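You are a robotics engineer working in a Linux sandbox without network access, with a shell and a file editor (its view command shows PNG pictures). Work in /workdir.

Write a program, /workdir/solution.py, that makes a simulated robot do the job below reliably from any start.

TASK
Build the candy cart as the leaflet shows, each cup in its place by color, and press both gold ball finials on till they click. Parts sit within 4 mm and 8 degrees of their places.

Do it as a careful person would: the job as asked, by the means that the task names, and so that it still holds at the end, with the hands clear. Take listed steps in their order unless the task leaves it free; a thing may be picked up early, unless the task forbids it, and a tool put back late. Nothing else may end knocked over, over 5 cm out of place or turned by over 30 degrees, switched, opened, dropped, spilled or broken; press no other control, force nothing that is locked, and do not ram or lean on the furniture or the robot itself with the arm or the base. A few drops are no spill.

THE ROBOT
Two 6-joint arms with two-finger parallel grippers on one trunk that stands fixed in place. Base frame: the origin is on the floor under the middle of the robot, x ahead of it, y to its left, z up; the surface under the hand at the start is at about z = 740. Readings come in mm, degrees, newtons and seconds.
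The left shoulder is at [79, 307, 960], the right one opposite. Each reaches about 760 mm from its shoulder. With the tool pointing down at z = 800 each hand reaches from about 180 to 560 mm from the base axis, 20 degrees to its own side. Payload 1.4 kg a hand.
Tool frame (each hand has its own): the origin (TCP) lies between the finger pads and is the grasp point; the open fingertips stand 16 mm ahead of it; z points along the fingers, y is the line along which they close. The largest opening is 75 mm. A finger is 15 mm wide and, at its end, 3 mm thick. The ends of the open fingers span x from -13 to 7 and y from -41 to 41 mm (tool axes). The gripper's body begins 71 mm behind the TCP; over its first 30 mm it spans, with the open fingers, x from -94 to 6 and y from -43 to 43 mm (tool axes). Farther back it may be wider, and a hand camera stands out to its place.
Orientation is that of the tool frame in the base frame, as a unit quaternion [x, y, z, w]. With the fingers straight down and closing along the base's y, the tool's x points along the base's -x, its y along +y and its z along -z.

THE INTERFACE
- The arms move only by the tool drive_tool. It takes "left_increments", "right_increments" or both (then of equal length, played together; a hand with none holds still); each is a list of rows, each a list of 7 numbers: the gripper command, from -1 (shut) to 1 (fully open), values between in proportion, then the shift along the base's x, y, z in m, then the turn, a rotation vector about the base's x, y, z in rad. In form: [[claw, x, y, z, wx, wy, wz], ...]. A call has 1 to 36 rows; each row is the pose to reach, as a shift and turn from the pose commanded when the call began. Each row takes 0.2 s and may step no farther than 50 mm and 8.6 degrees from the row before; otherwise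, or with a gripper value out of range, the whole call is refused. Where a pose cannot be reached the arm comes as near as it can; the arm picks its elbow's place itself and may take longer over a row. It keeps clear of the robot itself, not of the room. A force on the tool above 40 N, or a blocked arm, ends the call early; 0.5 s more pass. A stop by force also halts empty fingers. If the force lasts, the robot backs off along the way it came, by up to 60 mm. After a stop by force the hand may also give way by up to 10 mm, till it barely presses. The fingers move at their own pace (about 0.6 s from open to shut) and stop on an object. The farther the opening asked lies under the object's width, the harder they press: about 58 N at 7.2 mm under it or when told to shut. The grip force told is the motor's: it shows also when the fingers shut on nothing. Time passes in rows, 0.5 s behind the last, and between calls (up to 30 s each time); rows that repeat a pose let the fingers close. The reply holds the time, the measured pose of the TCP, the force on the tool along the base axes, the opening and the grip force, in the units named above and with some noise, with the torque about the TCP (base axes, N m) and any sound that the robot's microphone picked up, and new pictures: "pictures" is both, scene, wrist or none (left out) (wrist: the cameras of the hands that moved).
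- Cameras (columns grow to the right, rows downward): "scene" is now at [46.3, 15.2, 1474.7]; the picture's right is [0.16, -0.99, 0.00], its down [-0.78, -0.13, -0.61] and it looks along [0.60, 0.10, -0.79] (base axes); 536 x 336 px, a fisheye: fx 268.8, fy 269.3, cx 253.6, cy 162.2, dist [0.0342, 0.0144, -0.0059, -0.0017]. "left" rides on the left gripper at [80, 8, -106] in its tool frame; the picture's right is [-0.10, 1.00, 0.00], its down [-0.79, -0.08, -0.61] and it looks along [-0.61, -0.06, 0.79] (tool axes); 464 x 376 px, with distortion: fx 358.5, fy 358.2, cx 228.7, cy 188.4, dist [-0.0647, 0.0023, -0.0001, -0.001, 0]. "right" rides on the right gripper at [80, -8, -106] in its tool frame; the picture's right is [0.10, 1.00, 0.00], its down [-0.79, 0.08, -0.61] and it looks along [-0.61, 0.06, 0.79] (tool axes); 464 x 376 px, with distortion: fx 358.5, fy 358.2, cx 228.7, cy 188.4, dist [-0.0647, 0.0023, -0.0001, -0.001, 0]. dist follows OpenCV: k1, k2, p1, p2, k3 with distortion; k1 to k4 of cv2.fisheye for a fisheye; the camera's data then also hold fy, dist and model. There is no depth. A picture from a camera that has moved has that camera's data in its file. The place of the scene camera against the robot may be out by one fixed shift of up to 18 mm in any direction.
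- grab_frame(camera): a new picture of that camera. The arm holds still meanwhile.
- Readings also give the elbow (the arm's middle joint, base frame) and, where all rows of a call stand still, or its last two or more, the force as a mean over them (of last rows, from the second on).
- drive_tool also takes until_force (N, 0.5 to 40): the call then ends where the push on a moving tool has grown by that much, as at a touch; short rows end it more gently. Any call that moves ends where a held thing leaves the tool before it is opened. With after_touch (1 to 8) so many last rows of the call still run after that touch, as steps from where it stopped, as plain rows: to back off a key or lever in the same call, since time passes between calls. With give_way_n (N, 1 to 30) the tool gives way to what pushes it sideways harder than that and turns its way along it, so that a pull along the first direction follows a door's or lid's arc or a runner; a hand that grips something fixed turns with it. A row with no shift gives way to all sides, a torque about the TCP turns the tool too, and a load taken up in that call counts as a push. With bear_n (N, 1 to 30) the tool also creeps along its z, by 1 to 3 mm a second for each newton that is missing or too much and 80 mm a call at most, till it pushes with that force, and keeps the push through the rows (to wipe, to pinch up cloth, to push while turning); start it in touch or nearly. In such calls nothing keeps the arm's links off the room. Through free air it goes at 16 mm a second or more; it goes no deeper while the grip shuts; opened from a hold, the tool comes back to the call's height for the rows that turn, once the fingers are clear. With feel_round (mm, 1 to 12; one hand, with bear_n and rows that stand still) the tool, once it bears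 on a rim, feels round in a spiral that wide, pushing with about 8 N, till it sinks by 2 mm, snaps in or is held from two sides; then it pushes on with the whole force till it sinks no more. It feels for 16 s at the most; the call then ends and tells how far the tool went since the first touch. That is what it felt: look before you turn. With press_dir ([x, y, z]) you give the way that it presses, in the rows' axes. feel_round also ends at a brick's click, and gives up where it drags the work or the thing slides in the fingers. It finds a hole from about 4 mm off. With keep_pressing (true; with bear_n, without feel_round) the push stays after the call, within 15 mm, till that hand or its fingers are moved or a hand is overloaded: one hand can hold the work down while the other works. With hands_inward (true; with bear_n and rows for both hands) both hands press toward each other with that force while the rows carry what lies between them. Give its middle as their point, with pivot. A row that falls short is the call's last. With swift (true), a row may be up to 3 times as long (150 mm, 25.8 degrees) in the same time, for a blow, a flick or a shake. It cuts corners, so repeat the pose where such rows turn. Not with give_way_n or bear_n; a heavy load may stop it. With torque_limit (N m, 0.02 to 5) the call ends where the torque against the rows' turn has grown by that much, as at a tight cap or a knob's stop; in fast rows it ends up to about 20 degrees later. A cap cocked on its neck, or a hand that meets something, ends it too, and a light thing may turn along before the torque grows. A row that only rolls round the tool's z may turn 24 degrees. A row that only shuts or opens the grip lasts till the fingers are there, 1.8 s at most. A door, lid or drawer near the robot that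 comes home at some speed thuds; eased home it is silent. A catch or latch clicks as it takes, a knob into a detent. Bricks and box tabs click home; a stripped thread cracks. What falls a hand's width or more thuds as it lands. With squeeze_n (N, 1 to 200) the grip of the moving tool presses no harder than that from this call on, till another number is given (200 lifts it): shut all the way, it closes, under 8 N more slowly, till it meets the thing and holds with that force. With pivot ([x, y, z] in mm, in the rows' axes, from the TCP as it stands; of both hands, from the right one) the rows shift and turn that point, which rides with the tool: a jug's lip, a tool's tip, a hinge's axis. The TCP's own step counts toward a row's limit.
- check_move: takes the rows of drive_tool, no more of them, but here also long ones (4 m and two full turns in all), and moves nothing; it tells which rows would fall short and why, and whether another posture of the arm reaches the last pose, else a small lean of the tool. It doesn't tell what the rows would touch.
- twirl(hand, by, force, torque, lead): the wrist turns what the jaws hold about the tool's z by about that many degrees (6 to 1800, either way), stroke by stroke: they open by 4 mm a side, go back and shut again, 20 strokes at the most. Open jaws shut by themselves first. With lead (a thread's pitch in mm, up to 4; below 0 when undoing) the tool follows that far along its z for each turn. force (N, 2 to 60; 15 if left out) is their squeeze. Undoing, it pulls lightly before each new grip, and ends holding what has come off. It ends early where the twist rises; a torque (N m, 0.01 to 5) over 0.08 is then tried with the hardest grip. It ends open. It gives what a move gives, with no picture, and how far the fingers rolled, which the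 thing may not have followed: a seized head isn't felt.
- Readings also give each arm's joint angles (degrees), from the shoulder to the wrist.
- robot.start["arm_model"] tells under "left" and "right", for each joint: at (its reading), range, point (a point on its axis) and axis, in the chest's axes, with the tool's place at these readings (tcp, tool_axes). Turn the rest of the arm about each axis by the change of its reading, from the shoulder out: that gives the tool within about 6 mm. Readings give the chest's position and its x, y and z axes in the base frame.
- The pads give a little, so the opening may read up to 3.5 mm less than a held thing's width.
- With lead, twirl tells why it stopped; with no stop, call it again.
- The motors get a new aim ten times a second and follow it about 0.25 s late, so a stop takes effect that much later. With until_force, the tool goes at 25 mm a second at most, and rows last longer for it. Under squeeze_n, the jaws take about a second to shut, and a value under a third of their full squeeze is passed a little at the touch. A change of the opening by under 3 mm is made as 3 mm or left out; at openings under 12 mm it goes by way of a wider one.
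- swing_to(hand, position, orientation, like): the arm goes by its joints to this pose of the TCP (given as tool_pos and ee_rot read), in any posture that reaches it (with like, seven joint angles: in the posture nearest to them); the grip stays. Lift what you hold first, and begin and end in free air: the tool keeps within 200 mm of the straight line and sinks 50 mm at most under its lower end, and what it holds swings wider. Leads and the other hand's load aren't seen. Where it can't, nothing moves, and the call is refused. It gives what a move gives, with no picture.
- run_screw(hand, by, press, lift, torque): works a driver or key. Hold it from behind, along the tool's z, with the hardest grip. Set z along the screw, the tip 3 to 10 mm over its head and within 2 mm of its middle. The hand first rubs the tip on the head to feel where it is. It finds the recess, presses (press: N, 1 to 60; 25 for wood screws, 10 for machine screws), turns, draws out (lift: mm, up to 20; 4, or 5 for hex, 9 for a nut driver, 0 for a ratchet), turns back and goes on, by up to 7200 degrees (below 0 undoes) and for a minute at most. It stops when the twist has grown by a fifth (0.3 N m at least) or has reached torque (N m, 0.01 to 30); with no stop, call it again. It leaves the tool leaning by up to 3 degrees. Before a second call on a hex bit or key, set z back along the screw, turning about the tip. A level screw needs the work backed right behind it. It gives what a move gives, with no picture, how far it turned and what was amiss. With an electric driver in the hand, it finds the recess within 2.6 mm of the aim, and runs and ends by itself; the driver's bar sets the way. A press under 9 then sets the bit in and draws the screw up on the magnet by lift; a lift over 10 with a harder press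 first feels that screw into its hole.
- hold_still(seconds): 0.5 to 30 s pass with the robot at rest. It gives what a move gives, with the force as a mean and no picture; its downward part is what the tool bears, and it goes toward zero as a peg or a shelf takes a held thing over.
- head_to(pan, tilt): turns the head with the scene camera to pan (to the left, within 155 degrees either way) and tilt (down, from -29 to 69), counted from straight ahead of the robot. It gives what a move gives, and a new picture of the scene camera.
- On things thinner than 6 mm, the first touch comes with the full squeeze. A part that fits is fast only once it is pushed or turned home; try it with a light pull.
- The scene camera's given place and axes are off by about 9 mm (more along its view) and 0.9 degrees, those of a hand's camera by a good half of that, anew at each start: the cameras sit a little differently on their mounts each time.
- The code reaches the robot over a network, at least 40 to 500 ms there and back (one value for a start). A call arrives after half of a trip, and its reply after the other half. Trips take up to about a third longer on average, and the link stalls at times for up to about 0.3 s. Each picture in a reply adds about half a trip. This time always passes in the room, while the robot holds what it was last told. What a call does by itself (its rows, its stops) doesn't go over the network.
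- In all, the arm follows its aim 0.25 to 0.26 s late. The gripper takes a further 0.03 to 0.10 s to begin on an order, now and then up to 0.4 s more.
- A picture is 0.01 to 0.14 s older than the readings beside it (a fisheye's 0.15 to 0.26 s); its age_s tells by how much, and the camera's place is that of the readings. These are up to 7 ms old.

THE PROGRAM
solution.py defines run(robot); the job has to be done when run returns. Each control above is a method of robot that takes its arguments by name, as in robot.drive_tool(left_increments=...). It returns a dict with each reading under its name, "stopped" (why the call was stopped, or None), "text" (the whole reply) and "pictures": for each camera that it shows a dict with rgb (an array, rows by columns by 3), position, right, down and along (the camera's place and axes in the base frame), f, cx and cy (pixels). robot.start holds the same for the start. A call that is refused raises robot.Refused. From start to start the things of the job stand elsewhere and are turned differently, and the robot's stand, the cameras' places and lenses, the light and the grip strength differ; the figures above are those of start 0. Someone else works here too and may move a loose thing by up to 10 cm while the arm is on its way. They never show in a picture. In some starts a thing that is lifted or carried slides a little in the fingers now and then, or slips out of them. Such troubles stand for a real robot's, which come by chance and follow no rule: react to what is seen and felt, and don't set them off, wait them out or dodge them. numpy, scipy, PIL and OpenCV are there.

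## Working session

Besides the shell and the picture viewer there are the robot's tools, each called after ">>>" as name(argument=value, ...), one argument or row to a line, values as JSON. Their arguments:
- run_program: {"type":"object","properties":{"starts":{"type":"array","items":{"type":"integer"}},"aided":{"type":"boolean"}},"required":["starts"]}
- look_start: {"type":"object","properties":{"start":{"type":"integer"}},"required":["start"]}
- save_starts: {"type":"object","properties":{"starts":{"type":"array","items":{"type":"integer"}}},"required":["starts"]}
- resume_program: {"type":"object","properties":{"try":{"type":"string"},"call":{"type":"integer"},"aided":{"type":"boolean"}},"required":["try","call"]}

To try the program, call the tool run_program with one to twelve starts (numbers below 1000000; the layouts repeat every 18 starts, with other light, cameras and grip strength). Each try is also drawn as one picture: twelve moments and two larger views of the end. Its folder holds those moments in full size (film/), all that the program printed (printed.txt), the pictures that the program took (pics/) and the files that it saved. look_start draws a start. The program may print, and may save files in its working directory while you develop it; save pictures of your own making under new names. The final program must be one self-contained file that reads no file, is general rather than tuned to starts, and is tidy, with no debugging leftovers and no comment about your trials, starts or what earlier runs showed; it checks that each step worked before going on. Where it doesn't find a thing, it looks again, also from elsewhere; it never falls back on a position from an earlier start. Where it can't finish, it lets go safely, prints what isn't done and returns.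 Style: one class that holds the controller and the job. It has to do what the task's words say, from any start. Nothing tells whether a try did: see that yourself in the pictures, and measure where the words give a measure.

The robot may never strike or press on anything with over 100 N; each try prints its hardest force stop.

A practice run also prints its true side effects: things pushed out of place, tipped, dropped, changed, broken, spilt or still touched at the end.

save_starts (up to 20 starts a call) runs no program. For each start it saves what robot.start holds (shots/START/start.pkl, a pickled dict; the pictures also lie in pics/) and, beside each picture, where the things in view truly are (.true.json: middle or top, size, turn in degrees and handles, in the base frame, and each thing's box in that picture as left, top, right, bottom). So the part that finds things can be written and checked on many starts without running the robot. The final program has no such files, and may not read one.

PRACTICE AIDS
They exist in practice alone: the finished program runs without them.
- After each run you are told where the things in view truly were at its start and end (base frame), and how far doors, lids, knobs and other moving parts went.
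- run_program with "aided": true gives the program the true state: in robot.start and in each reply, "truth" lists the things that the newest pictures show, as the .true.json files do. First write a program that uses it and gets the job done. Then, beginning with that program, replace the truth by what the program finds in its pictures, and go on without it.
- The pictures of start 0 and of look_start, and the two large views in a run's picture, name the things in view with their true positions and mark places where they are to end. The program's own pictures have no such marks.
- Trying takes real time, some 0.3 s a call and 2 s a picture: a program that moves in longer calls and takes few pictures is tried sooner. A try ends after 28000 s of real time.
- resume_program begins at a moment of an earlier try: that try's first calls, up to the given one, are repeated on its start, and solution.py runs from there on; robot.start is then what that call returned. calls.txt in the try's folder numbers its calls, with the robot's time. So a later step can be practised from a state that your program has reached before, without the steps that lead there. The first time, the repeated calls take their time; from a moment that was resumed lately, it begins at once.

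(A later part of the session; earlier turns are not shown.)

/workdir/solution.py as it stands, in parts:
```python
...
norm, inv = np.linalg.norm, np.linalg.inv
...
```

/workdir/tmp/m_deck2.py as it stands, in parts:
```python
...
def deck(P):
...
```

View /tmp/see.png

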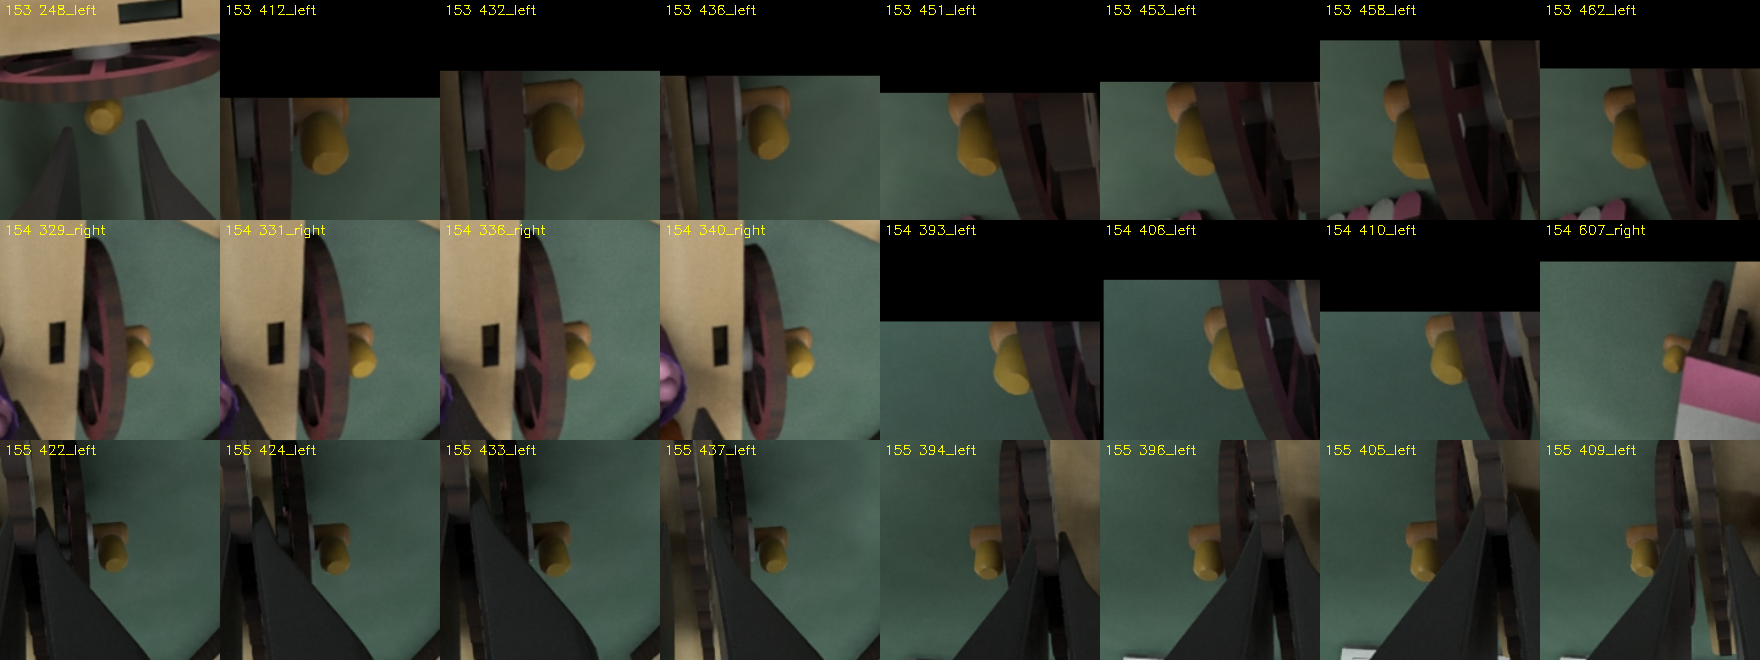

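View /tmp/see_sides.png

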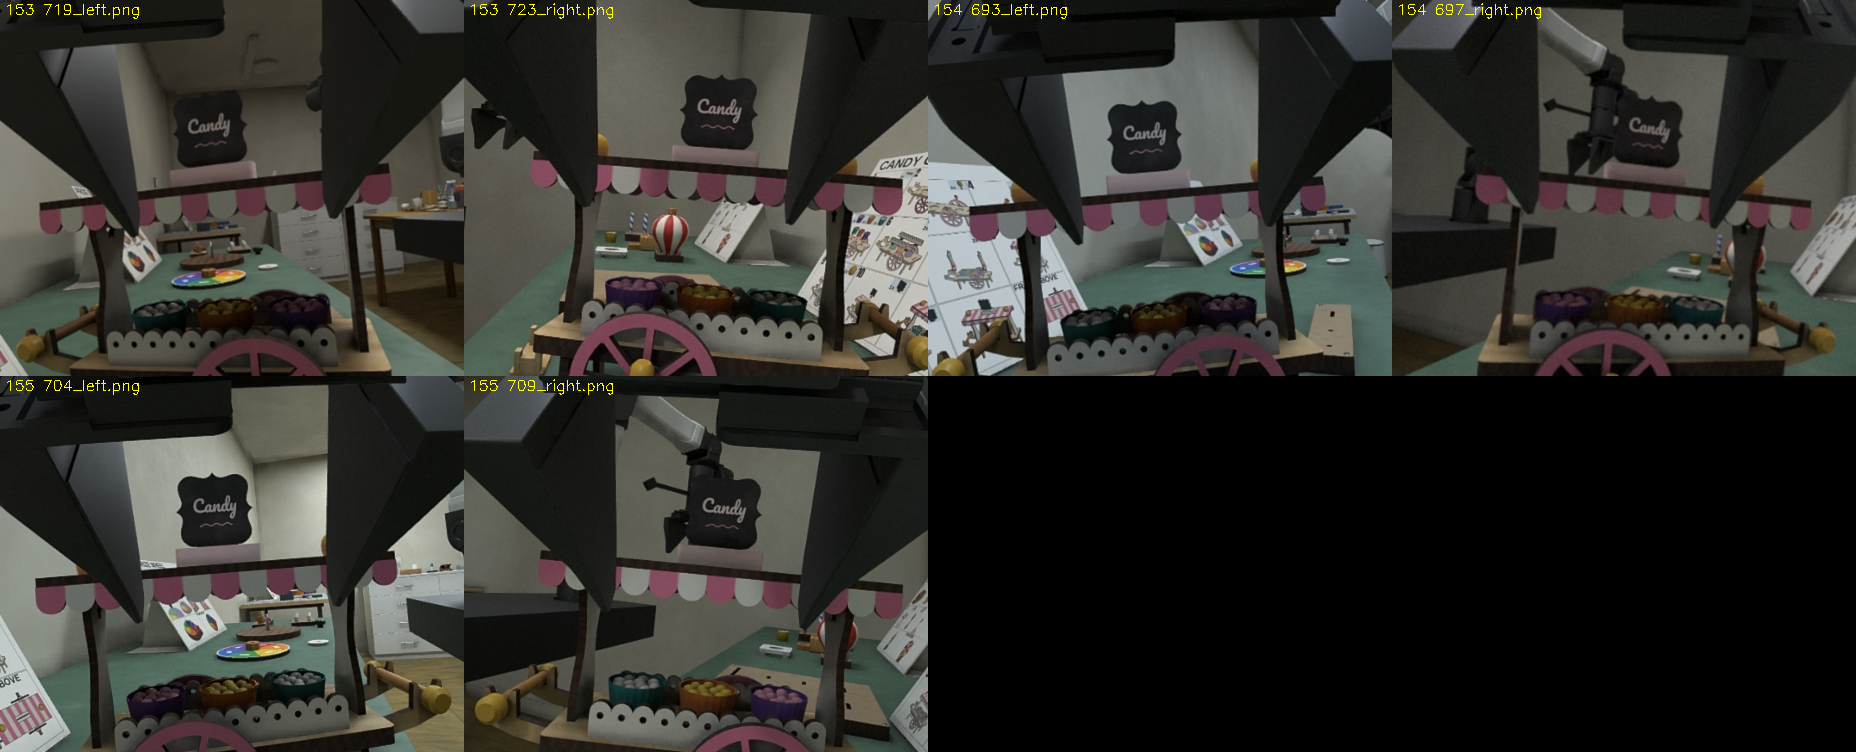

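View /tmp/see_end.png

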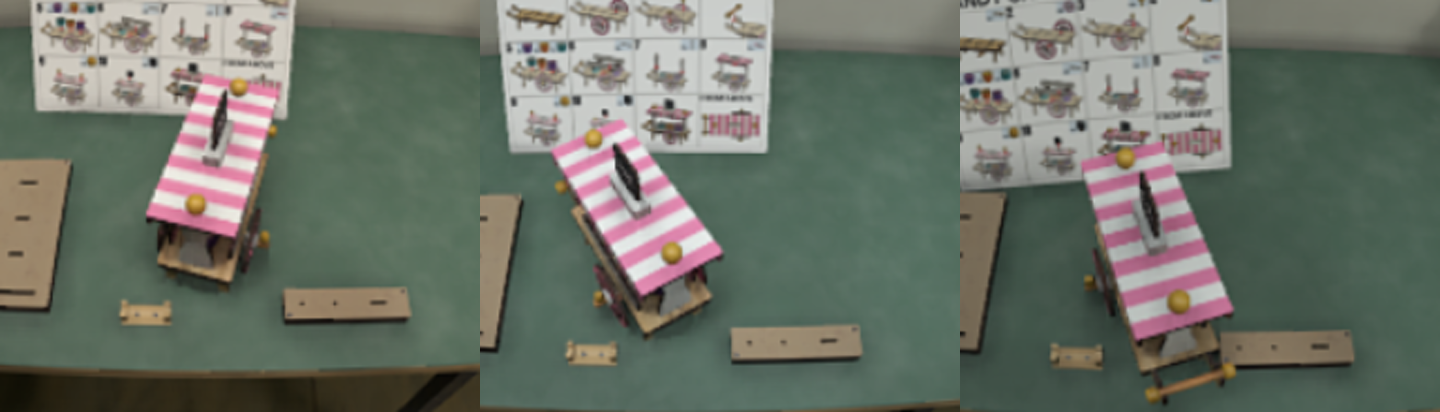

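```bash
cd /workdir; grep -n -i "teal" solution.py | head; cat > /tmp/tol.py <<'EOF'
import numpy as np
# deck(x,y,turn); wheels; rails; uprights; teal, orange, purple; canopy; board; handle; balls
R={146:"488 -71 -15|553 -29 165,524 -139 165|520 -39 165,500 -114 165|601 -101 -105,418 -53 -104|457 -62|510 -76|563 -90|509 -76 166|509 -77 165|373 -42 -15|601 -101,418 -53",
147:"444 125 -75|402 59 105,512 89 105|487 113 105,412 93 105|474 11 -165,425 195 -165|435 156|450 103|463 52|450 103 105|450 103 -75|413 240 105|425 195,474 11",
148:"509 167 -164|474 97 -164,443 208 16|477 198 -165,498 123 -164|579 186 -74,396 135 -74|540 175|488 161|435 147|488 161 -165|488 160 15|623 198 15|579 186,396 135",
149:"486 4 135|408 0 -45,488 82 -45|442 -8 135,496 48 -45|537 -47 -134,402 86 -135|507 -19|470 20|431 58|470 20 136|470 20 -44|570 -80 -45|537 -46,402 86",
150:"389 30 30|406 106 30,464 6 -150|390 75 -150,428 7 -150|491 89 120,326 -6 -60|361 15|409 40|455 67|408 42 30|408 42 -150|288 -30 30|491 89,326 -6",
151:"490 99 179|436 43 179,438 157 -1|468 139 179,467 61 179|563 98 -91,372 102 -91|522 99|468 100|414 100|468 100 -1|468 101 -1|609 97 -1|563 98,372 102",
152:"404 -16 1|458 -73 -180,456 42 -179|428 -55 -179,426 23 -179|522 -14 -89,332 -18 -89|372 -17|427 -16|481 -15|427 -16 1|427 -16 -179|286 -20 1|522 -14,332 -18",
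153:"530 -27 164|495 42 164,464 -68 165|498 -58 164,519 17 164|600 -46 -106,417 5 -106|561 -35|509 -21|457 -5|509 -20 -16|509 -20 164|643 -59 -16|600 -46,417 5",
154:"465 73 -149|390 95 -150,449 -3 -148|425 95 -149,466 28 -149|527 110 -58,364 12 -59|492 89|446 62|398 34|445 61 31|445 61 -149|565 134 31|364 12,527 110",
155:"380 18 19|412 89 19,449 -20 -161|415 -12 -161,390 62 -161|492 56 109,311 -5 -71|350 9|402 26|454 43|402 25 -162|401 25 -162|268 -21 19|492 56,311 -5"}
N=[[(30,57),(30,-57)],[(0,39),(0,-39)],[(95,0),(-95,0)],[(-54,0)],[(0,0)],[(54,0)],[(0,0)],[(0,0)],[(-141,0)],[(95,0),(-95,0)]]
for k,s in R.items():
    g=[[np.array(p.split(),float) for p in q.split(',')] for q in s.split('|')]; d=g[0][0]; a=np.radians(d[2]); M=np.array([[np.cos(a),np.sin(a)],[-np.sin(a),np.cos(a)]])
    e=[min(np.linalg.norm(M@(p[:2]-d[:2])-[22.5,0]-n) for n in ns) for ps,ns in zip(g[1:],N) for p in ps]
    t=[abs((p[2]-d[2]+45)%90-45) for ps in g[1:] for p in ps if len(p)>2]
    print(k,'worst mm %.1f'%max(e),'worst deg',max(t))
EOF
python3 /tmp/tol.py
python3 - <<'EOF'
import cv2,numpy as np
a=cv2.imread('/workdir/runs/064_start147/pics/496_left.png')[::-1,::-1]; b=cv2.imread('/workdir/runs/064_start147/pics/640_right.png')[::-1,::-1]
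cv2.imwrite('/tmp/see.png',np.hstack([cv2.resize(x,None,fx=2,fy=2,interpolation=cv2.INTER_CUBIC) for x in (a,b)]))
EOF
```

```text
817:         "teal": make_cup((50, 125, 117), (180, 182, 174)), "orange": make_cup((190, 113, 44), (165, 140, 55)),
832:           **{cup: [seat(shift(x, 0, -5.7), 6, play=0.7)] for cup, x in (("teal", -54), ("orange", 0), ("purple", 54))},
841:ROOM = {"pin": (0, 0, 8), "ball": (0, 0, 14), "teal": (0, 0, 24), "orange": (0, 0, 24), "purple": (0, 0, 24), "handle": (9, 50, 2)}
1022:SMALL = ["stand", "cradle", "teal", "orange", "purple", *NAMES["ball"], *NAMES["pin"]]
146 worst mm 1.8 worst deg 1.0
147 worst mm 1.2 worst deg 0.0
148 worst mm 1.7 worst deg 1.0
149 worst mm 1.7 worst deg 1.0
150 worst mm 1.8 worst deg 0.0
151 worst mm 1.7 worst deg 0.0
152 worst mm 2.0 worst deg 1.0
153 worst mm 1.1 worst deg 1.0
154 worst mm 1.6 worst deg 1.0
155 worst mm 1.7 worst deg 1.0
```

View /tmp/see.png

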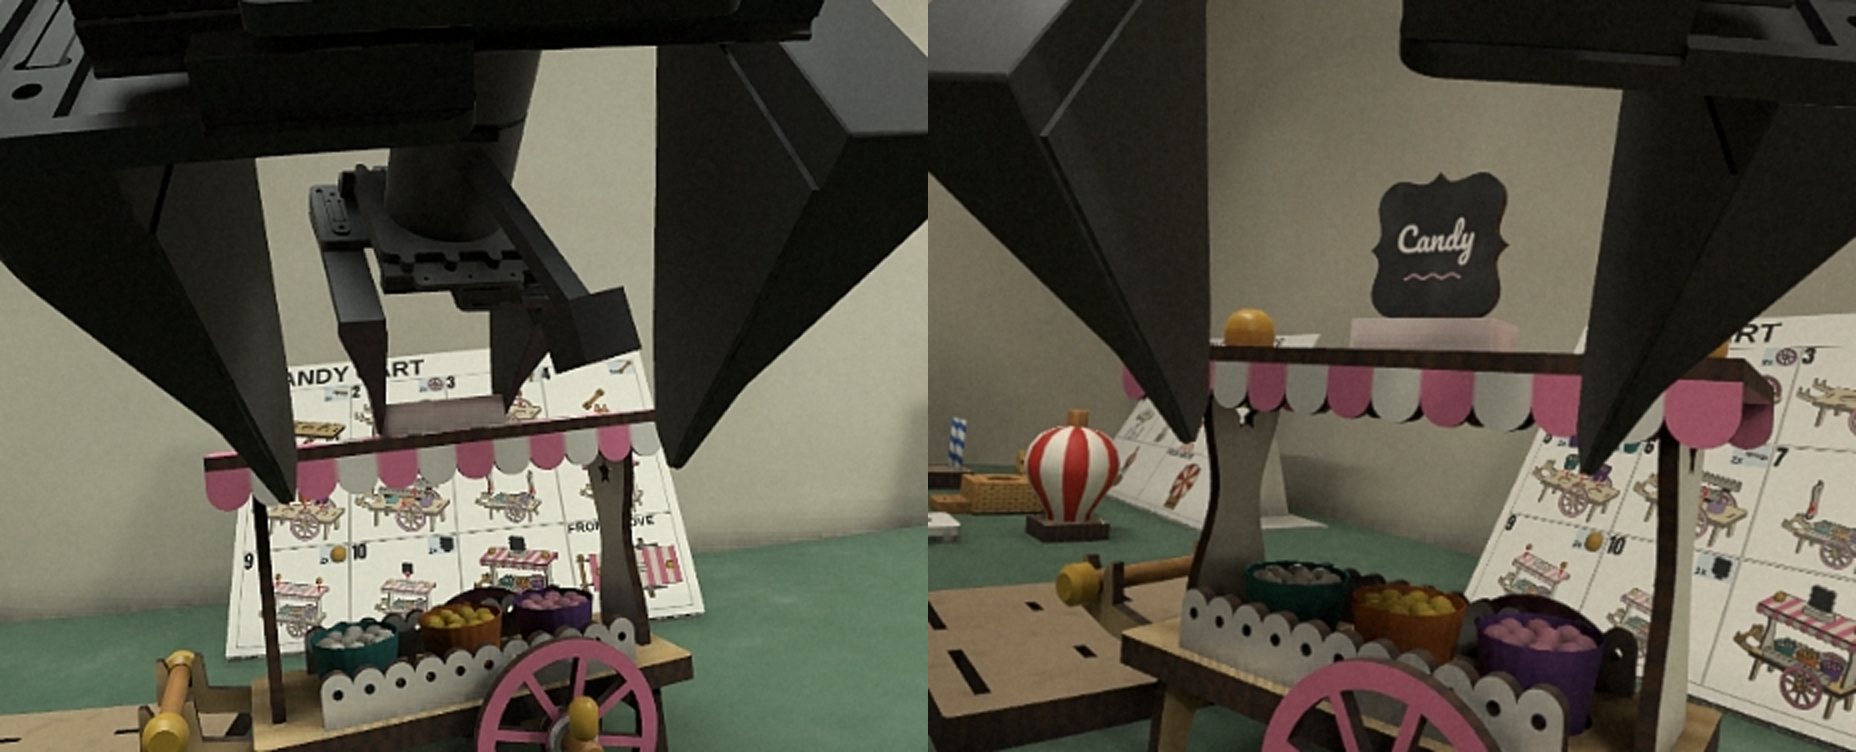

